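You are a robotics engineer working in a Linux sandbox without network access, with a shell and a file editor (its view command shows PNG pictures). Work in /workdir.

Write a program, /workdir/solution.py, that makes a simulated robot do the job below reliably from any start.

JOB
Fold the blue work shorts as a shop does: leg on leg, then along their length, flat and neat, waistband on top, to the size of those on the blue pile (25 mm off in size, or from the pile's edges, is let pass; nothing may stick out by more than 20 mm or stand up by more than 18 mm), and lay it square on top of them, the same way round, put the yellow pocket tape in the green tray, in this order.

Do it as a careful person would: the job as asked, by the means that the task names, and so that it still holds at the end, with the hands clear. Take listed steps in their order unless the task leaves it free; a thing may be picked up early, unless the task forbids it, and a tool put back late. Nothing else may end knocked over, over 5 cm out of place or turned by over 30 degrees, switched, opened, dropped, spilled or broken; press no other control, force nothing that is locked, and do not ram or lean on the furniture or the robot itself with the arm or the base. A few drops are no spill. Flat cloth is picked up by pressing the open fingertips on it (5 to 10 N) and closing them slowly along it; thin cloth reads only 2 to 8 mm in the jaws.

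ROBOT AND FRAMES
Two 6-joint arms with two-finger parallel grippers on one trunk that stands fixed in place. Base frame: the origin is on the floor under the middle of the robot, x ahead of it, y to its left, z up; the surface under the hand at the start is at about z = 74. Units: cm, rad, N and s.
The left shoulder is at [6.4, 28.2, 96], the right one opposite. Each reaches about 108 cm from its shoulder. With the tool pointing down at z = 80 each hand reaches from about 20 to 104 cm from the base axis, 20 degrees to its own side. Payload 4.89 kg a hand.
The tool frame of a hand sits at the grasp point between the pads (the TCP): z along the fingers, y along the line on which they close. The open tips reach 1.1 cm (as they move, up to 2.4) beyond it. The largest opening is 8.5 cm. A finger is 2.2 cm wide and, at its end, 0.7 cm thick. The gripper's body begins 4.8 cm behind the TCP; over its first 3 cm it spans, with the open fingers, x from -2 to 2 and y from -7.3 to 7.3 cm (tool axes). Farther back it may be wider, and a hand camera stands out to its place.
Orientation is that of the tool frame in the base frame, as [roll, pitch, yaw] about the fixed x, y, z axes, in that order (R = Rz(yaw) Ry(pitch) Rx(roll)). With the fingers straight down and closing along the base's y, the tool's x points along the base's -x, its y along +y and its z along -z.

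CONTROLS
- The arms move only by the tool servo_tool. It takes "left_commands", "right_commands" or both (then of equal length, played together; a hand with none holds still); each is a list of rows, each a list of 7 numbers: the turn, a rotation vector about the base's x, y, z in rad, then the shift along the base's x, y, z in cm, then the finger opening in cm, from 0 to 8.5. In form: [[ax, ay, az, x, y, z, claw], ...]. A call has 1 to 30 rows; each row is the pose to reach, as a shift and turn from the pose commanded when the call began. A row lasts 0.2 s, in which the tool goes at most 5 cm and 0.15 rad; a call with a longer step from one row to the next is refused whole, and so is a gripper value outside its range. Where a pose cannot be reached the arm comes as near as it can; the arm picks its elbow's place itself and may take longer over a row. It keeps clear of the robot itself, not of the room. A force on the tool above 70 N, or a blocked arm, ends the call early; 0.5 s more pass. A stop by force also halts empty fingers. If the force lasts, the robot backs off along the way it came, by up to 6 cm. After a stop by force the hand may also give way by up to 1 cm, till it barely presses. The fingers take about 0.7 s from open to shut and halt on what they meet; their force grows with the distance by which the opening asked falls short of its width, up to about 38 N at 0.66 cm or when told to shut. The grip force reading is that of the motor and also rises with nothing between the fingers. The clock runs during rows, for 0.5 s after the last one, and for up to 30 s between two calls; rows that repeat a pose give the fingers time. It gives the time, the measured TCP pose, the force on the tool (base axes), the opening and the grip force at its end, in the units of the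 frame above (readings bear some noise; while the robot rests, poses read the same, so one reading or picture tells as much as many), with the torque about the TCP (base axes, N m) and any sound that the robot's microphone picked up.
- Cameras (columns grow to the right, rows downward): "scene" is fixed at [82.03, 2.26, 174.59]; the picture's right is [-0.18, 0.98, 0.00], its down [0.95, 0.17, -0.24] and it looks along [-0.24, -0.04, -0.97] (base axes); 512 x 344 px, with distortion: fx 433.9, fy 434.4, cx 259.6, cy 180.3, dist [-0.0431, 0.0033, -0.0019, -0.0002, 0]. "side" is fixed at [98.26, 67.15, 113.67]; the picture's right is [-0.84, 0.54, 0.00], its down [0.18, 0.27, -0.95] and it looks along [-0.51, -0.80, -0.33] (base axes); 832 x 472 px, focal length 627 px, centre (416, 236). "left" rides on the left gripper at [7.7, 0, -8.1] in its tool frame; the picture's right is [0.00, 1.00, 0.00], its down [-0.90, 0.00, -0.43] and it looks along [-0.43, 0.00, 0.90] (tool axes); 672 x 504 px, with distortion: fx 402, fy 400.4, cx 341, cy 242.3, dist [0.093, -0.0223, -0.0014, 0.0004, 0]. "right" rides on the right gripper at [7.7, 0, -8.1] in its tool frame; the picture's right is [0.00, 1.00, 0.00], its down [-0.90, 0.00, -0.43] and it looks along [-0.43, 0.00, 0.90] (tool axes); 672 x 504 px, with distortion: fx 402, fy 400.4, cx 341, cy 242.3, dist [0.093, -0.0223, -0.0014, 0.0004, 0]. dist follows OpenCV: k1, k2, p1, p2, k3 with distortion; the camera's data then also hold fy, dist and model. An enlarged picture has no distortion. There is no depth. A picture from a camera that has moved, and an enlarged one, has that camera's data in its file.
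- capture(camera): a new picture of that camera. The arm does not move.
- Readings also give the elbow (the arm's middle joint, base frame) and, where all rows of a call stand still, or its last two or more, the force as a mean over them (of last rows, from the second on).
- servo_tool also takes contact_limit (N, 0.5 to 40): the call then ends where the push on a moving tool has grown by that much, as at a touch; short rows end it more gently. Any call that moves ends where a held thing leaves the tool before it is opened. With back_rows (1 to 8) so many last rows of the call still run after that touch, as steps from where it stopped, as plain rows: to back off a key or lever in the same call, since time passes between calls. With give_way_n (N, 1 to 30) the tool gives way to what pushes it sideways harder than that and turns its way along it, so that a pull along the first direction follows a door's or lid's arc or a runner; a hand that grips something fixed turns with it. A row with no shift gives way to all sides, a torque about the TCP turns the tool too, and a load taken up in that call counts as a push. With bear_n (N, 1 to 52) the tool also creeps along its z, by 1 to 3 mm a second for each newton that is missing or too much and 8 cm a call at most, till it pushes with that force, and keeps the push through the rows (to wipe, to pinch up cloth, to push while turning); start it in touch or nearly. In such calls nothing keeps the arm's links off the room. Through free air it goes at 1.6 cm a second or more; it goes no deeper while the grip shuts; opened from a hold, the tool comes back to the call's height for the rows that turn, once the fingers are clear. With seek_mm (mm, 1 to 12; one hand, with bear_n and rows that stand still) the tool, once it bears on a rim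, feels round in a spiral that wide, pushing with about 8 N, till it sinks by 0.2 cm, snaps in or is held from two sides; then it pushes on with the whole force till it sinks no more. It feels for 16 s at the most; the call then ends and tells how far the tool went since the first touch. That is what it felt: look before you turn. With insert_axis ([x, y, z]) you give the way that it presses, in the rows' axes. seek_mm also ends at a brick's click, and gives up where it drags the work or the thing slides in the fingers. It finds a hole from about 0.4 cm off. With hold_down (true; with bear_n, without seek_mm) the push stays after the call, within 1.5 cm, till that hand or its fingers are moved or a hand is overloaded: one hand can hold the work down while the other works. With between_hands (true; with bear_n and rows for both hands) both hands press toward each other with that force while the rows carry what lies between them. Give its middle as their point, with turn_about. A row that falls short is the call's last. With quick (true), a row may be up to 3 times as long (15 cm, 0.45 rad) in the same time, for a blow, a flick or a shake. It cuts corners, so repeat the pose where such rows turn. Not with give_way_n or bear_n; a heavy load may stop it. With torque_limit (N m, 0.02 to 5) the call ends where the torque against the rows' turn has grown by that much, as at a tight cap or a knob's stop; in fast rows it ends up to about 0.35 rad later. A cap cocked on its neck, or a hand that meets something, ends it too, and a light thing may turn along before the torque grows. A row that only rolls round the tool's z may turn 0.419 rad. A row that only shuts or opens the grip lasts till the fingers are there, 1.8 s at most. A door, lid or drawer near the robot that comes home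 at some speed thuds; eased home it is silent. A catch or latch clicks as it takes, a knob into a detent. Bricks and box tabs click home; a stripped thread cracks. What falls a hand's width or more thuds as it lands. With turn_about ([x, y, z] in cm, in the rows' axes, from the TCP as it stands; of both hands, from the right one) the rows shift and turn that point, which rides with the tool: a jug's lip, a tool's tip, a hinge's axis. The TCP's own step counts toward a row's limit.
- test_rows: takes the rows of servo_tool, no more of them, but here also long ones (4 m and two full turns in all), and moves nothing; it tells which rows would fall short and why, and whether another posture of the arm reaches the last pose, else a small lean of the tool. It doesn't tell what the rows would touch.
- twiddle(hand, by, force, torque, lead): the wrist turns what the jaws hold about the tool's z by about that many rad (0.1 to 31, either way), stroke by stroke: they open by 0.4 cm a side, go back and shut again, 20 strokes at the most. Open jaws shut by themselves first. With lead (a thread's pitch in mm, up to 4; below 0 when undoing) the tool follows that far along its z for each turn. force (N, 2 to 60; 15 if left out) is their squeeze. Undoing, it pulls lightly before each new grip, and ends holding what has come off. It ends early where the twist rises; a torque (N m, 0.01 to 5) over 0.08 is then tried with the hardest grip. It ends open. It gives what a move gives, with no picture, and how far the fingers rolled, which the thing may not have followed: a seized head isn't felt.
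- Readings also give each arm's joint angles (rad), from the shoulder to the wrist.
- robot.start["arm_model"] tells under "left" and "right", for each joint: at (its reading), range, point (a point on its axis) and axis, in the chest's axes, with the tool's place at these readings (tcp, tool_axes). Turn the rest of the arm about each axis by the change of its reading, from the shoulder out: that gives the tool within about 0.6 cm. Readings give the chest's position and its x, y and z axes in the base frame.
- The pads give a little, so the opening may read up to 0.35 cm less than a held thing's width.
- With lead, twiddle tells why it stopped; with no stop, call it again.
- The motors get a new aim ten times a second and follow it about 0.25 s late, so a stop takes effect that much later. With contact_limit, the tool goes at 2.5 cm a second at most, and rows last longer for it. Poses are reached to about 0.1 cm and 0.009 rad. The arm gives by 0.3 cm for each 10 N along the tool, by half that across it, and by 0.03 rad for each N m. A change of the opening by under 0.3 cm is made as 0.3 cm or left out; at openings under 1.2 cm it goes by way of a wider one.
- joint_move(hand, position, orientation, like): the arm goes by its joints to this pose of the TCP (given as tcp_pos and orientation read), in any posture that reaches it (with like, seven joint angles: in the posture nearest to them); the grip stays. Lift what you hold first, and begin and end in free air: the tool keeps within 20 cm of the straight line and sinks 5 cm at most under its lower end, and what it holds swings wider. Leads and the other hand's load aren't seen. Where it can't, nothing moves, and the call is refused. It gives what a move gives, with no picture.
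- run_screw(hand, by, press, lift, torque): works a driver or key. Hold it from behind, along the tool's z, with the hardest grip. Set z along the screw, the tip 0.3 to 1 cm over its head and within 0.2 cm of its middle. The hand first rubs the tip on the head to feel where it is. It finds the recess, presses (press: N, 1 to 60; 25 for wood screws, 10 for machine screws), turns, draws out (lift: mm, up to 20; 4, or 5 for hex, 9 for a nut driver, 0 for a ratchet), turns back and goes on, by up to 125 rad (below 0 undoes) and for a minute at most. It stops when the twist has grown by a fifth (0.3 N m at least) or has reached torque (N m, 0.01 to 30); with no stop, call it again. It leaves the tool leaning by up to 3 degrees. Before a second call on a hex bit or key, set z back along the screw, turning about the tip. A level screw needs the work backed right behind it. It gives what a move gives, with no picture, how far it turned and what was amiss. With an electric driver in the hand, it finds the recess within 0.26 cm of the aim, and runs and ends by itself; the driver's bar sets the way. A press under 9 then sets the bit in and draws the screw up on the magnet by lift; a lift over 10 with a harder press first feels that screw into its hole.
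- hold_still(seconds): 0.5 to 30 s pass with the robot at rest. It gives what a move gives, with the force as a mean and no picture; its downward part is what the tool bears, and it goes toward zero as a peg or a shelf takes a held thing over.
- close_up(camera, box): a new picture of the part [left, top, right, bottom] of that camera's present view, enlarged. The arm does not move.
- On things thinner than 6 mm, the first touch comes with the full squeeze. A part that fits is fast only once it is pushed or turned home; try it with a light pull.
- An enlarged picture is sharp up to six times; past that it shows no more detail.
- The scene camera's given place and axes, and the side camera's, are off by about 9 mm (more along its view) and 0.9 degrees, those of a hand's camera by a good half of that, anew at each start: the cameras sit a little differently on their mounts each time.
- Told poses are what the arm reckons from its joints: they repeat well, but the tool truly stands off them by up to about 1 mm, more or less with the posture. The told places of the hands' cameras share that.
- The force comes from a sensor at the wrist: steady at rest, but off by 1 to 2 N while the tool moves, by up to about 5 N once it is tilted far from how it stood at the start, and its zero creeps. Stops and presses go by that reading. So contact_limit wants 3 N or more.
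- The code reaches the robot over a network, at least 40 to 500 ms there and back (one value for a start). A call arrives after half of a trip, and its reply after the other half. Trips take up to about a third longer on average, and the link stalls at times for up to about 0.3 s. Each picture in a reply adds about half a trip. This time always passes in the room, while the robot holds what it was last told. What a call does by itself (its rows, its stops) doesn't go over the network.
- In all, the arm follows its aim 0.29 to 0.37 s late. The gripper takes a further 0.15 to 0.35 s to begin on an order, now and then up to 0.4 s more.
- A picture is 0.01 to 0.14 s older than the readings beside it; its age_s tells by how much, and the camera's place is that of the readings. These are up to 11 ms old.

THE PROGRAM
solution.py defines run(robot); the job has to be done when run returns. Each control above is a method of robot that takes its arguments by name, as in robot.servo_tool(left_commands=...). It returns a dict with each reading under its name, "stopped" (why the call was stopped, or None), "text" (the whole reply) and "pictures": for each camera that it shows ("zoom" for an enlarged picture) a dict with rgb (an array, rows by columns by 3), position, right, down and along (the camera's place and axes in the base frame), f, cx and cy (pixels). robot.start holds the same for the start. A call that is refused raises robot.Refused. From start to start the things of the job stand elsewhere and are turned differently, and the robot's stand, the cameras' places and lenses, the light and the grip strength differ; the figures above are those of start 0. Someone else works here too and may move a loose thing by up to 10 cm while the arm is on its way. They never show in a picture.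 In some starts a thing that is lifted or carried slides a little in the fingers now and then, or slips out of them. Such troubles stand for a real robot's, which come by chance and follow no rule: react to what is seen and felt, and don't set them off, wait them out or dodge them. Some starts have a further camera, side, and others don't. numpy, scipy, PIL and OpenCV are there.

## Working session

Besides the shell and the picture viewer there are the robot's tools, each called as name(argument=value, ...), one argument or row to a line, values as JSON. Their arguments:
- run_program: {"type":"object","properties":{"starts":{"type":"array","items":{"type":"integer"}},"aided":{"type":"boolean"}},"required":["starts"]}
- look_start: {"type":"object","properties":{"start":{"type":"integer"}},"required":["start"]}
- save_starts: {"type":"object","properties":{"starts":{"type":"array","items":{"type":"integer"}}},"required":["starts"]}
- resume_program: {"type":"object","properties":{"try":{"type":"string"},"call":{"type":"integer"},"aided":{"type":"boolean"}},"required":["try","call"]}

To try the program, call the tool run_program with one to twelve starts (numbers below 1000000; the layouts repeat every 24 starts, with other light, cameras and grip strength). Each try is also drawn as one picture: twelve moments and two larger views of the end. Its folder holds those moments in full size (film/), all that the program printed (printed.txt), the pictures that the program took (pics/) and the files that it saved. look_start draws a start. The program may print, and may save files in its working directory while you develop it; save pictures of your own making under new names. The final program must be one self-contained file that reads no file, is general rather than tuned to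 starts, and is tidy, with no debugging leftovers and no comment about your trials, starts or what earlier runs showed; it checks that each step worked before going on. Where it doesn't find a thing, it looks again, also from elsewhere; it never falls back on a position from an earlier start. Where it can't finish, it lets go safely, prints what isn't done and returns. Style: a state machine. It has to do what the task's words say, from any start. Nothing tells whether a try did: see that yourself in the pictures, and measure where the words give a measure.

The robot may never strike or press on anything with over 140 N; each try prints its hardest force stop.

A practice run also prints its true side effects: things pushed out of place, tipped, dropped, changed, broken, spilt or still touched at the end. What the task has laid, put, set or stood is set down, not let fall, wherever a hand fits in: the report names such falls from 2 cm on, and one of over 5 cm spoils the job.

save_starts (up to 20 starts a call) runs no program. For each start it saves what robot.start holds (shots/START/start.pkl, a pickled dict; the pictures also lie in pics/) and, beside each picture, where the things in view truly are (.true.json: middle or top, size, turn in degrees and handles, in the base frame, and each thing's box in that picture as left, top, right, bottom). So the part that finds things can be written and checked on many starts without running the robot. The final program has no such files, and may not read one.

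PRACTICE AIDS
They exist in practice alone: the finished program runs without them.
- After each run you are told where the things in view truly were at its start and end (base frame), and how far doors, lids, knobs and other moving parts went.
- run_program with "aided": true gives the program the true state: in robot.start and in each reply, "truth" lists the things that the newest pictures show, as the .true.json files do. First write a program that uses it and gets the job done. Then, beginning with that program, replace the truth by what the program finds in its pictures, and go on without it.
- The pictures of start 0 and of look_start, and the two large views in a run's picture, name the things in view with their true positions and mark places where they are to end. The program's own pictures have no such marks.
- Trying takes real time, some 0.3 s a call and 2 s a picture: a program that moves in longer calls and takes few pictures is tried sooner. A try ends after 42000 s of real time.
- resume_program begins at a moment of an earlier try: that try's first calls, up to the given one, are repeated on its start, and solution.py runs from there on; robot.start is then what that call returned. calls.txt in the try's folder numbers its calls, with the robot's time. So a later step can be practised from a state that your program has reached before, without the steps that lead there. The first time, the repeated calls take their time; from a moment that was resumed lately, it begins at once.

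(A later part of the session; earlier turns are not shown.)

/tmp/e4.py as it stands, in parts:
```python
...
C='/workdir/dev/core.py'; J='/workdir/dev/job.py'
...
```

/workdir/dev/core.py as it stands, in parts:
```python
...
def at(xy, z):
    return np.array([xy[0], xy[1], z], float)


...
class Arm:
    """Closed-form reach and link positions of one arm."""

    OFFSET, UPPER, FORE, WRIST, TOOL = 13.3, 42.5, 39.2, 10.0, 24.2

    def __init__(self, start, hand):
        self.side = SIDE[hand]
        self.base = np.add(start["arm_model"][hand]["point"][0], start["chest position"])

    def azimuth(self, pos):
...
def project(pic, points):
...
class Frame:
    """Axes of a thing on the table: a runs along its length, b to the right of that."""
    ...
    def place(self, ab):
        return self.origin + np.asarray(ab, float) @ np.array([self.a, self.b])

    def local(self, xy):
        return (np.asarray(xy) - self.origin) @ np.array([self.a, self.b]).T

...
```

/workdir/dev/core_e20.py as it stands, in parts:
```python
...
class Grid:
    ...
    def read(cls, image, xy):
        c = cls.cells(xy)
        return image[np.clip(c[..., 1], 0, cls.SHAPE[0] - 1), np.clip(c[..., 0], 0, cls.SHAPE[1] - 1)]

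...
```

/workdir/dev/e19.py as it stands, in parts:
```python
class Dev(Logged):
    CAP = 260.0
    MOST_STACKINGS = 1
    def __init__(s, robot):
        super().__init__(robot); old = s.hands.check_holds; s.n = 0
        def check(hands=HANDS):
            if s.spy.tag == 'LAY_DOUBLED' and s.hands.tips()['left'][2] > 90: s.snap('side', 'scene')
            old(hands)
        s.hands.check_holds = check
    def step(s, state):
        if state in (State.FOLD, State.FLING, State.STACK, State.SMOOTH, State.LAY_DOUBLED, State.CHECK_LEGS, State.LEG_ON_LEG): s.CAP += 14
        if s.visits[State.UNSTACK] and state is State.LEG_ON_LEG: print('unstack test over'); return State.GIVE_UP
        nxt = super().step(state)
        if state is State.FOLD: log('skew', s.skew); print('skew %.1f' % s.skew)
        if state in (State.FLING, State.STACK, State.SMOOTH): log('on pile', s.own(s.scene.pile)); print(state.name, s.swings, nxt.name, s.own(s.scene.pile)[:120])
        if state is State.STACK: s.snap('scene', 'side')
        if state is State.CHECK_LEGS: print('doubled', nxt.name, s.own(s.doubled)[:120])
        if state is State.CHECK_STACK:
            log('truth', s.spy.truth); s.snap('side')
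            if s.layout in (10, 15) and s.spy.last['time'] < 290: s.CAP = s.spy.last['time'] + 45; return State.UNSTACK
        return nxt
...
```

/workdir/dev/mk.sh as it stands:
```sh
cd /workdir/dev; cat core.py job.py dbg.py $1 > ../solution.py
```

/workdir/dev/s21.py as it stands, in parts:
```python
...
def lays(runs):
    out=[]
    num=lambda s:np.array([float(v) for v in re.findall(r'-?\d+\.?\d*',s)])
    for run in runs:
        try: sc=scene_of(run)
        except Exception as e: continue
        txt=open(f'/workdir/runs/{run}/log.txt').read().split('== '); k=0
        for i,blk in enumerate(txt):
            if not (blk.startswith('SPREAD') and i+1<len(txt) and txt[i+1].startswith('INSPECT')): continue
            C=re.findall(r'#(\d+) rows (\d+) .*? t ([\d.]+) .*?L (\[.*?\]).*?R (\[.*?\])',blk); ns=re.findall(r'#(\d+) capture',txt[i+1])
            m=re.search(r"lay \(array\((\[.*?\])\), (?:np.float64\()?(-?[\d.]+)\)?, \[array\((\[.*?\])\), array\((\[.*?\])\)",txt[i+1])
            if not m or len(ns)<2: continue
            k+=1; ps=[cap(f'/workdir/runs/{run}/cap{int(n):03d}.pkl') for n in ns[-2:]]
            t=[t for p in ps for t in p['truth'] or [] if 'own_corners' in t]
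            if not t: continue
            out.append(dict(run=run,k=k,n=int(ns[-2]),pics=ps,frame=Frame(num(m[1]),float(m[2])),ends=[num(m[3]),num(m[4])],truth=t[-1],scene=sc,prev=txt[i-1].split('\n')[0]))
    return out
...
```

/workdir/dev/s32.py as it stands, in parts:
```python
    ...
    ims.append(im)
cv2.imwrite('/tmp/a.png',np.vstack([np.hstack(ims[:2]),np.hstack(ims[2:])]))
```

View /workdir/runs/024_start288/film.png

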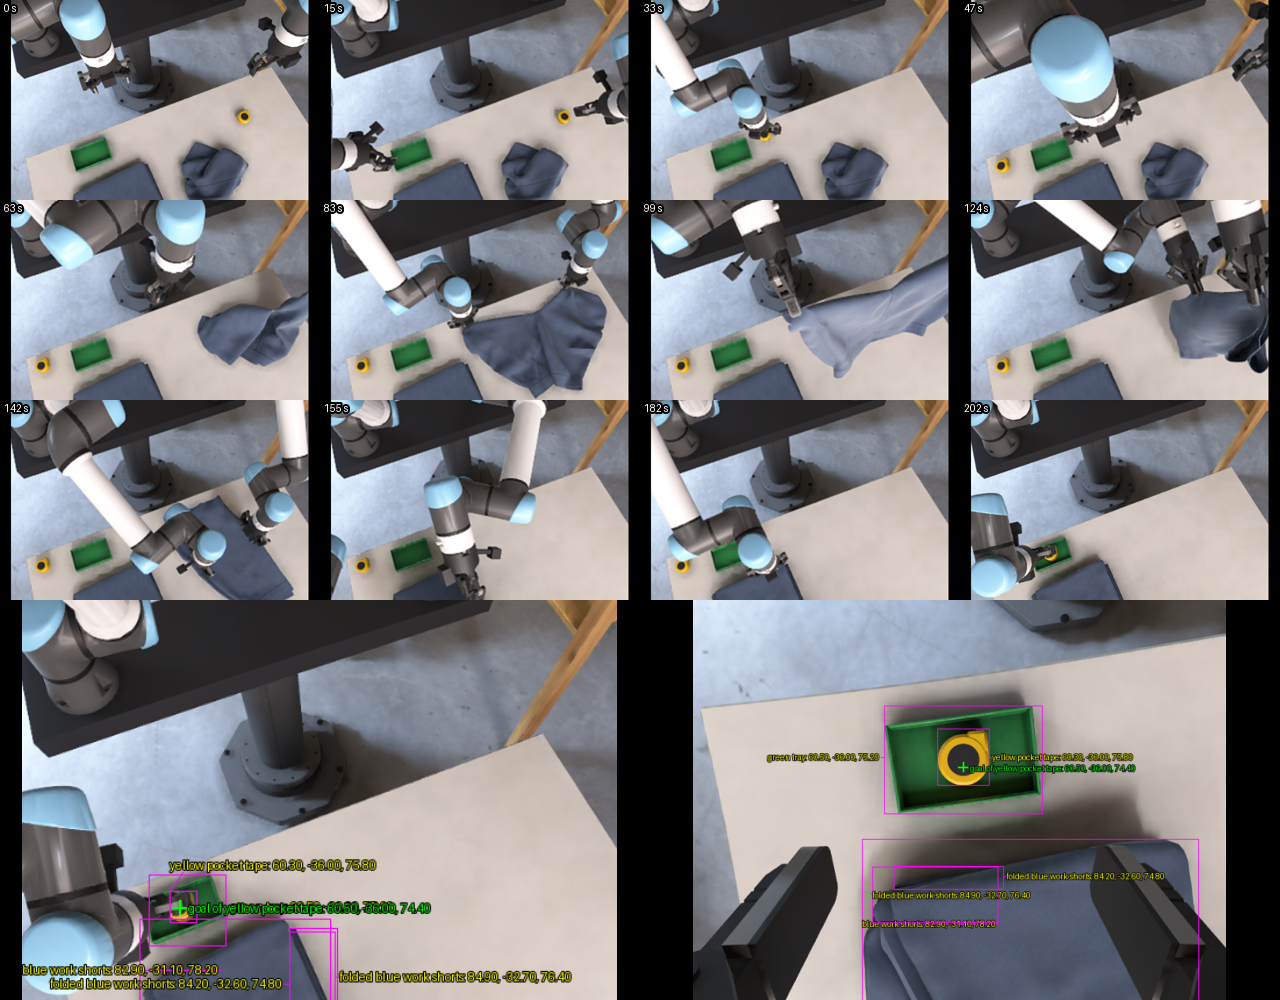

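```bash
mkdir -p /workdir/dev/res; cd /workdir/dev; cat > res/024.txt <<'EOF'
288 82.9 -31.1 78.2 [[90.4, -45.4, 77.4], [91.0, -43.8, 77.7], [97.2, -35.2, 78.7], [98.2, -35.9, 77.8]] [96.8, -18.9, 77.4] 84.9 -32.7 -85
295 59.1 -29.9 78.1 [[53.9, -48.5, 77.1], [56.7, -47.5, 77.6], [67.1, -41.8, 79.3], [68.9, -42.4, 77.3]] [78.1, -28.2, 77.5] 59.6 -32.2 -123.5
297 85.2 -28.6 78.2 [[94.5, -44.6, 78.4], [93.6, -42.5, 77.6], [100.1, -30.0, 79.4], [101.2, -30.9, 77.7]] [97.9, -13.9, 77.3] 87.7 -30.8 -79
299 64.0 -41.6 78.1 [[73.2, -58.1, 77.8], [73.5, -56.1, 77.2], [78.0, -45.3, 79.1], [78.9, -45.6, 78.0]] [77.5, -29.6, 78.2] 65.3 -42.7 -85
302 93.0 -21.5 78.1 [[102.5, -36.9, 78.5], [100.4, -37.9, 77.7], [107.2, -24.8, 79.4], [107.8, -25.7, 77.8]] [107.2, -8.0, 77.4] 94.9 -23.6 -87
307 83.7 -34.6 78.2 [[86.0, -53.3, 78.5], [82.9, -53.3, 77.4], [96.8, -42.4, 79.0], [97.0, -42.7, 77.7]] [101.6, -27.5, 78.0] 85.0 -36.7 -106
EOF
cat > judge.py <<'EOF'
"""top views of the stack in the true pile frame, for unaided runs"""
import sys,glob,json,re,numpy as np,cv2
import core as C
np.set_printoptions(precision=1,suppress=True,linewidth=200)
def load(p):
    d=json.load(open(p[:-4]+'.json')); d={k:(np.array(v) if isinstance(v,list) else v) for k,v in d.items()}
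    d['rgb']=cv2.imread(p)[...,::-1].copy(); return d
tiles=[]
for run in sys.argv[1].split(','):
  for line in open(f'res/{run}.txt'):
    v=list(map(float,re.findall(r'-?\d+\.?\d*',line))); n=int(v[0]); own=np.array(v[4:19]).reshape(5,3)
    f=C.Frame(C.Frame(v[19:21],v[21]+90).place((-13.6,-15.5)),v[21]+90)
    pics=[]
    for p in sorted(glob.glob(f'../runs/{run}_start{n}/pics/*_right.png')):
        d=load(p); px,_=C.project(d,np.array([C.at(f.place((13.5,15.3)),77)]))
        if np.linalg.norm(px[0]-(341,200))<110 and d['position'][2]<128: pics.append((p,d))
    p,d=pics[-1]
    S=13; a,b=np.meshgrid(np.arange(33,-5,-1/S),np.arange(-5,36,1/S),indexing='ij')
    px,_=C.project(d,np.dstack([f.place(np.dstack([a,b])),np.full(a.shape,78.2)]))
    im=cv2.remap(d['rgb'][...,::-1],px,None,cv2.INTER_CUBIC); im=np.uint8(255*(im/255.)**0.6)
    q=lambda ab:np.int32(np.c_[(np.array(ab)[:,1]+5)*S,(33-np.array(ab)[:,0])*S])
    cv2.polylines(im,[q(C.PILE_OUTLINE)],True,(0,255,255),1)
    loc=f.local(own[:,:2])
    for pt in q(loc): cv2.circle(im,tuple(map(int,pt)),3,(0,0,255),-1)
    cv2.putText(im,f'{n} {p[-13:-4]}',(4,14),0,0.5,(0,0,0),1); tiles.append(im)
    print(n,*[f'{k} {l} z{z}' for k,l,z in zip(('H0','H1','W1','W0','C'),loc,own[:,2])],'mid',f.local(v[1:3]),v[3])
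while len(tiles)%3: tiles.append(tiles[0]*0)
cv2.imwrite('/tmp/a.png',np.vstack([np.hstack(tiles[i:i+3]) for i in range(0,len(tiles),3)]))
EOF
python3 judge.py 024
```

```text
288 H0 [18.  28.6] z77.4 H1 [18.7 27.1] z77.7 W1 [25.6 19.1] z78.7 W0 [26.6 19.8] z77.8 C [26.7  2.8] z77.4 mid [11.7 13.7] 78.2
295 H0 [17.8 32.2] z77.1 H1 [19.6 29.9] z77.6 W1 [25.2 19.4] z79.3 W0 [27.  18.9] z77.3 C [26.8  2. ] z77.5 mid [11.9 13.9] 78.1
297 H0 [17.6 30.3] z78.4 H1 [17.2 28.1] z77.6 W1 [25.9 17.1] z79.4 W0 [26.8 18.2] z77.7 C [26.8  0.9] z77.3 mid [11.6 12.9] 78.2
299 H0 [20.1 31.5] z77.8 H1 [20.6 29.6] z77.2 W1 [26.  19.2] z79.1 W0 [26.9 19.6] z78.0 C [26.9  3.5] z78.2 mid [12.4 14.3] 78.1
302 H0 [20.5 29.2] z78.5 H1 [18.3 30.1] z77.7 W1 [25.8 17.3] z79.4 W0 [26.4 18.3] z77.8 C [26.7  0.6] z77.4 mid [11.8 13.3] 78.1
307 H0 [19.1 31.2] z78.5 H1 [16.2 32. ] z77.4 W1 [26.5 17.7] z79.0 W0 [26.8 18. ] z77.7 C [27.   2.1] z78.0 mid [11.8 13.8] 78.2
```

View /tmp/a.png

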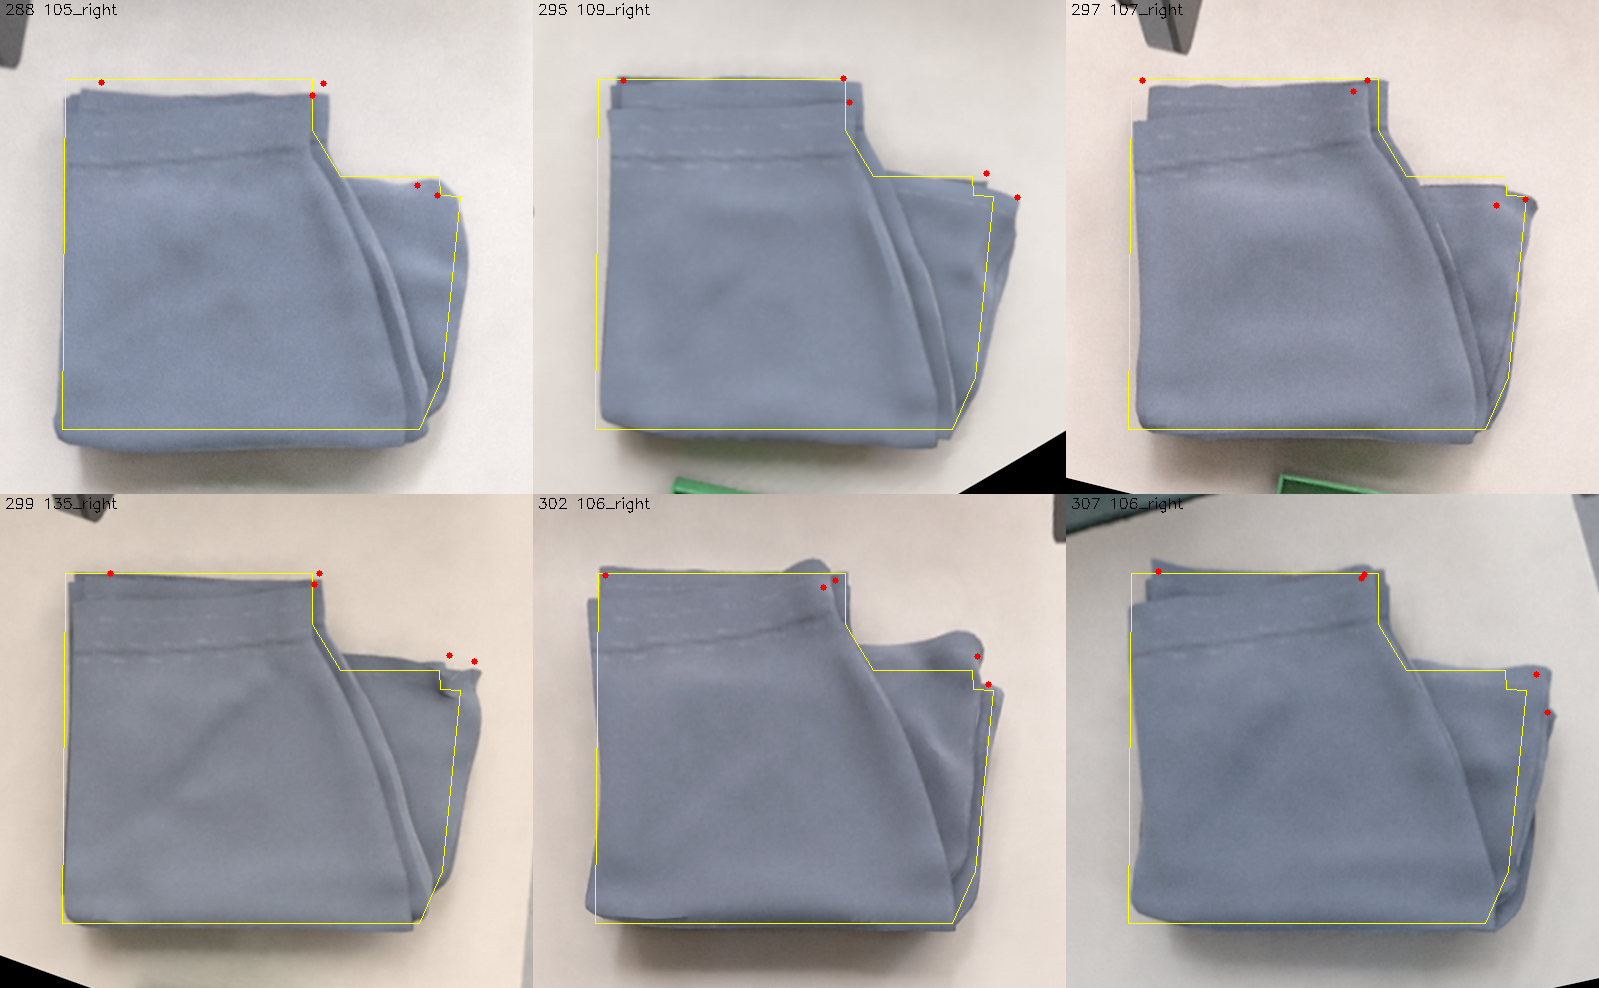

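```bash
cd /workdir/runs; for d in 020_* 021_* 022_*; do echo -n "$d "; grep -h "^truth" $d/log.txt 2>/dev/null | tail -1 | python3 -c "
import sys,ast
s=sys.stdin.read()
if s:
    t=ast.literal_eval(s[6:])
    for x in t:
        if 'own_corners' in x: print({k:x[k] for k in x if k in ('centre','size','top_z','yaw')},end='')
print()"; done; grep -h "^truth" 022_start170/log.txt | tail -1 | cut -c1-1800; sed -n 1,200p 024_start299/calls.txt | awk '{printf "%s:%s%s ", $1,$2,substr($4,1,1)}'; ls 024_start299/pics | grep png | tr '\n' ' '
```

```text
020_start122 
020_start123 {'centre': [84.6, -32.8, 78.2], 'top_z': 80.1}
020_start126 {'centre': [56.1, -32.5, 78.1], 'top_z': 80.2}
020_start127 {'centre': [59.1, -29.3, 78.1], 'top_z': 80.2}
020_start134 
020_start152 {'centre': [59.6, -32.1, 78.2], 'top_z': 80.1}
021_start121 {'centre': [86.3, -39.5, 78.2], 'top_z': 80.1}
021_start124 {'centre': [88.7, -19.7, 78.1], 'top_z': 80.9}
021_start129 {'centre': [85.3, -29.1, 78.2], 'top_z': 80.0}
021_start140 {'centre': [87.8, -23.1, 78.2], 'top_z': 79.9}
021_start146 
021_start158 {'centre': [92.9, -22.0, 78.2], 'top_z': 80.1}
022_start170 {'centre': [91.1, -20.5, 78.1], 'top_z': 80.4}
022_start178 
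022_start180 {'centre': [81.5, -35.0, 78.1], 'top_z': 80.2}
022_start182 
022_start183 {'centre': [80.6, -28.8, 78.2], 'top_z': 80.0}
022_start190 {'centre': [82.5, -23.8, 78.2], 'top_z': 80.0}
truth [{'name': 'blue work shorts', 'centre': [91.1, -20.5, 78.1], 'corners': [[76.4, -10.7, 78.9], [81.7, -35.1, 78.2], [103.5, -33.8, 78.5], [102.9, -5.9, 78.0]], 'top_z': 80.4, 'own_corners': [[103.5, -33.8, 78.5], [103.6, -31.8, 78.4], [104.9, -23.5, 79.7], [106.3, -24.0, 78.2]], 'lies_open': 0.29, 'neck': [103.0, -6.6, 77.3]}, {'name': 'yellow pocket tape', 'centre': [68.5, -45.0, 75.4], 'size': [5.0, 4.8, 2.8], 'yaw': -97.0, 'tilt': 0, 'foot_top_z': [74.0, 76.8]}, {'name': 'green tray', 'top': [70.5, -26.0, 74.4], 'size': [13.0, 7.6], 'yaw': -90.0}, {'name': 'folded blue work shorts', 'centre': [93.7, -22.2, 76.4], 'size': [31.7, 27.8, 1.6], 'yaw': -73.0, 'tilt': 0, 'foot_top_z': [75.6, 77.2]}, {'name': 'green tray', 'centre': [70.5, -26.0, 75.2], 'size': [14.0, 8.5, 2.4], 'yaw': -90.0, 'tilt': 0, 'foot_top_z': [74.0, 76.4]}, {'name': 'folded blue work shorts', 'centre': [92.7, -21.4, 74.8], 'size': [31.7, 27.8, 1.6], 'yaw': -76.0, 'tilt': 0, 'foot_top_z': [73.7, 75.8]}]
1:1.6s 2:1.7c 3:1.9c 4:3.3s 5:3.4c 6:3.6c 7:8.0s 8:8.1c 9:8.3c 10:10.8s 11:10.8c 12:11.0c 13:16.3s 14:17.4s 15:17.5c 16:19.6s 17:22.2s 18:23.9s 19:29.7s 20:31.3s 21:33.3s 22:36.0s 23:36.1c 24:36.3c 25:39.8s 26:43.2s 27:44.3s 28:51.6s 29:53.5s 30:53.7c 31:56.0s 32:59.4s 33:61.2s 34:64.9s 35:67.3s 36:71.3s 37:73.5s 38:75.9s 39:76.0c 40:76.2c 41:79.8s 42:83.2s 43:85.2s 44:88.7s 45:91.0s 46:95.0s 47:97.2s 48:99.7s 49:99.8c 50:100.0c 51:104.3s 52:108.5s 53:110.3s 54:114.2s 55:118.2s 56:123.6s 57:125.9s 58:128.8s 59:129.0c 60:129.1c 61:131.3s 62:131.4c 63:131.6c 64:135.1s 65:138.5s 66:139.9s 67:147.1s 68:149.6s 69:149.7c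 70:152.1s 71:155.5s 72:156.9s 73:160.8s 74:162.7s 75:166.8s 76:169.0s 77:171.3s 78:171.4c 79:171.6c 80:175.8s 81:179.9s 82:181.1s 83:185.2s 84:189.6s 85:195.0s 86:197.3s 87:200.2s 88:200.3c 89:200.5c 90:203.9s 91:208.1s 92:209.2s 93:209.3c 94:216.3s 95:217.7s 96:219.6s 97:221.4s 98:221.5c 99:223.2s 100:225.2s 101:226.6s 102:233.4s 103:240.2s 104:246.1s 105:248.2s 106:248.3c 107:250.0s 108:250.1c 109:252.0s 110:252.1c 111:254.3s 112:256.9s 113:258.4s 114:260.4s 115:260.5c 116:262.3s 117:262.4c 118:264.6s 119:267.1s 120:268.7s 121:271.3s 122:273.9s 123:275.9s 124:277.4s 125:277.5c 000_left.png 000_right.png 000_scene.png 000_side.png 002_left.png 003_right.png 005_left.png 006_right.png 009_left.png 010_right.png 012_left.png 013_right.png 017_right.png 028_left.png 029_right.png 037_right.png 049_left.png 050_right.png 063_left.png 064_right.png 077_left.png 078_right.png 080_left.png 081_right.png 089_right.png 100_left.png 101_right.png 113_left.png 114_right.png 119_scene.png 125_scene.png 135_right.png 137_right.png 139_right.png 145_right.png 147_right.png 156_right.png 
```

View /workdir/runs/024_start299/film.png

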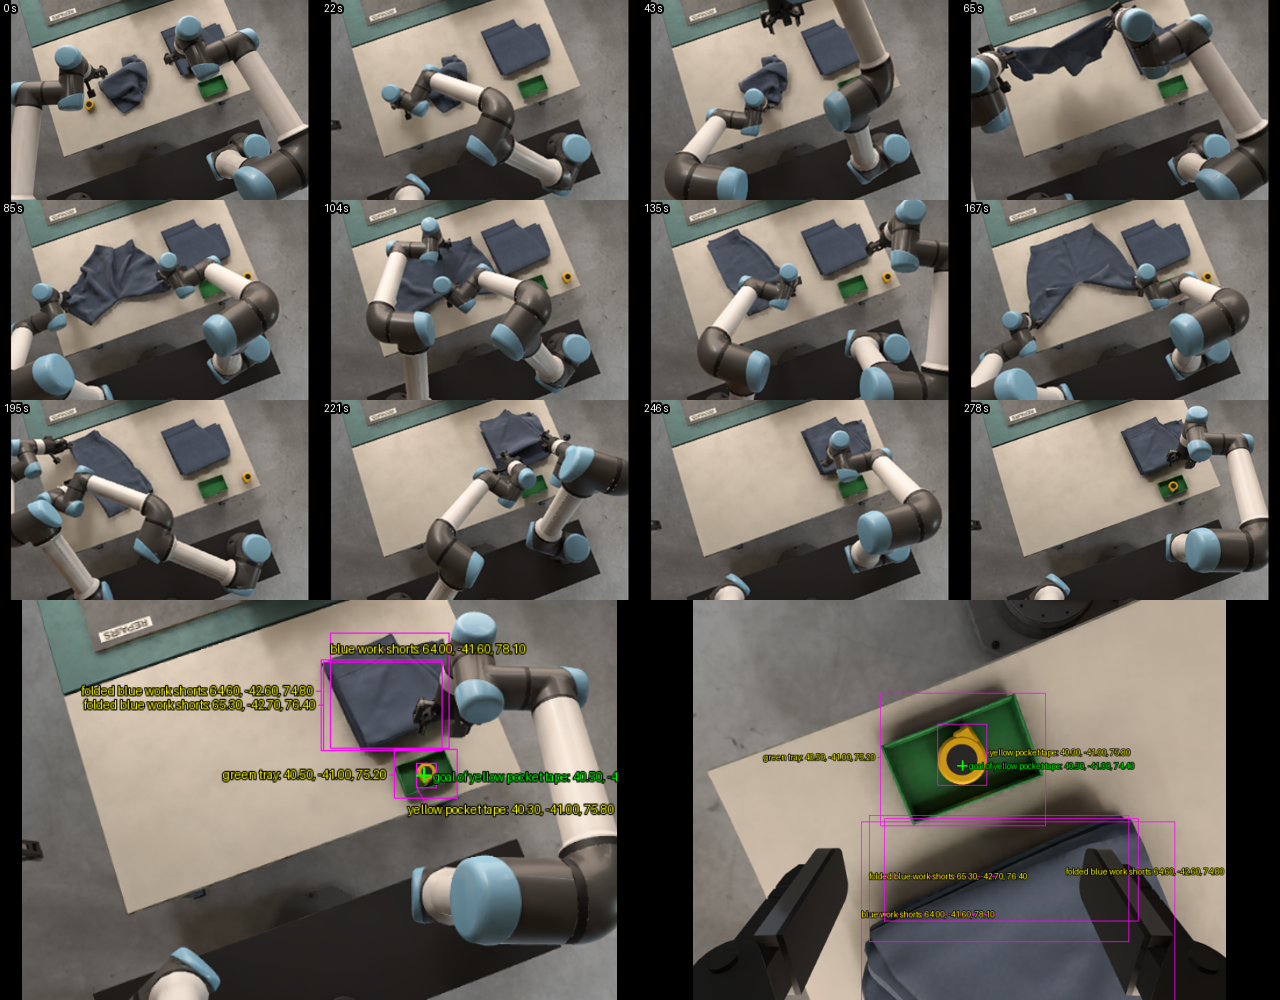

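```bash
cd /workdir/dev; cat > mp.py <<'EOF'
import sys,glob,cv2,numpy as np
tiles=[]
for spec in sys.argv[1:]:
    run,nums=spec.split(':')
    for k in nums.split(','):
        for p in glob.glob(f'../runs/{run}/pics/{int(k):03d}_*.png'):
            im=cv2.resize(cv2.imread(p),(512,384),interpolation=cv2.INTER_AREA); im=np.uint8(255*(im/255.)**0.7)
            cv2.putText(im,run[-3:]+' '+p.split('/')[-1],(4,14),0,0.5,(0,0,255),1); tiles.append(im)
while len(tiles)%3: tiles.append(tiles[0]*0)
cv2.imwrite('/tmp/a.png',np.vstack([np.hstack(tiles[i:i+3]) for i in range(0,len(tiles),3)]))
EOF
python3 mp.py 024_start299:49,63,77,80,100,113,139,145,147
```

```text
(no output)
```

View /tmp/a.png

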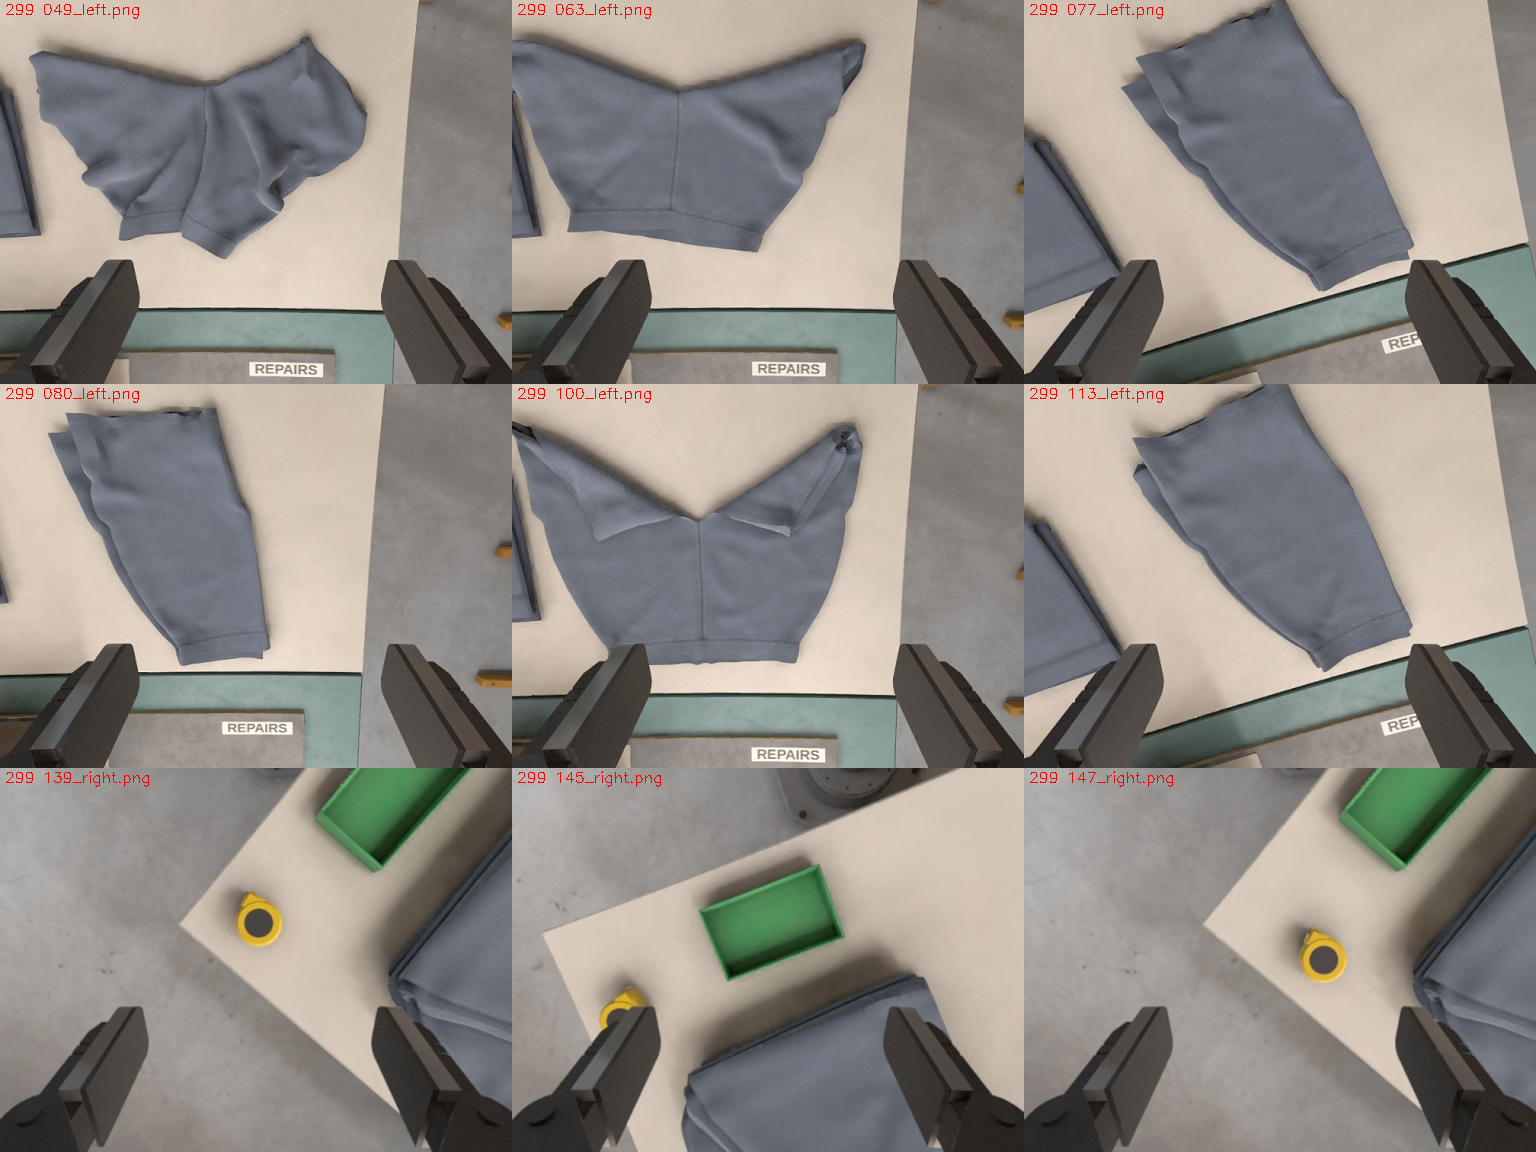

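```bash
cd /workdir/dev; sed -e 's/CAP = 260.0/CAP = 380.0/; s/MOST_STACKINGS = 1/MOST_STACKINGS = 2/; s/s.layout in (10, 15) and s.spy.last\[.time.\] < 290/s.layout in (15,) and s.spy.last["time"] < 290 and not s.visits[State.UNSTACK]/; s/s.CAP = s.spy.last\[.time.\] + 45; //; /unstack test over/d' e19.py > e21.py; cat e21.py; sh mk.sh e21.py; python3 ideal.py 15 | tail -3 | cut -c1-400
```

```text
class Dev(Logged):
    CAP = 380.0
    MOST_STACKINGS = 2
    def __init__(s, robot):
        super().__init__(robot); old = s.hands.check_holds; s.n = 0
        def check(hands=HANDS):
            if s.spy.tag == 'LAY_DOUBLED' and s.hands.tips()['left'][2] > 90: s.snap('side', 'scene')
            old(hands)
        s.hands.check_holds = check
    def step(s, state):
        if state in (State.FOLD, State.FLING, State.STACK, State.SMOOTH, State.LAY_DOUBLED, State.CHECK_LEGS, State.LEG_ON_LEG): s.CAP += 14
        nxt = super().step(state)
        if state is State.FOLD: log('skew', s.skew); print('skew %.1f' % s.skew)
        if state in (State.FLING, State.STACK, State.SMOOTH): log('on pile', s.own(s.scene.pile)); print(state.name, s.swings, nxt.name, s.own(s.scene.pile)[:120])
        if state is State.STACK: s.snap('scene', 'side')
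        if state is State.CHECK_LEGS: print('doubled', nxt.name, s.own(s.doubled)[:120])
        if state is State.CHECK_STACK:
            log('truth', s.spy.truth); s.snap('side')
            if s.layout in (15,) and s.spy.last["time"] < 290 and not s.visits[State.UNSTACK]: return State.UNSTACK
        return nxt
def run(robot): Dev(robot).run()

SURVEY CALIBRATE PARK_TAPE PARK_TAPE INSPECT LIFT_HEAP TAKE_TAIL SPREAD INSPECT REGRIP SPREAD INSPECT LEG_ON_LEG LAY_DOUBLED CHECK_LEGS FOLD FLING STACK SMOOTH CHECK_STACK UNSTACK TAKE_TAIL SPREAD INSPECT LEG_ON_LEG LAY_DOUBLED CHECK_LEGS FOLD FLING STACK SMOOTH CHECK_STACK STOW_TAPE CHECK_TAPE t 333
## layout 15 reach 20.0 | spread [57. 12.] -0 over -5 | spread [55. 16.] -0 over -3 | run50 | tilt [0, 10] | double [99. 30.] 5 hem [1.3 3.5] | tilt [0, 0] | lanes 11 11 | spread [55. 16.] -0 over -3 | run50 | tilt [0, 10] | double [99. 30.] 5 hem [1.3 3.5] | tilt [0, 0] | lanes 11 11
```

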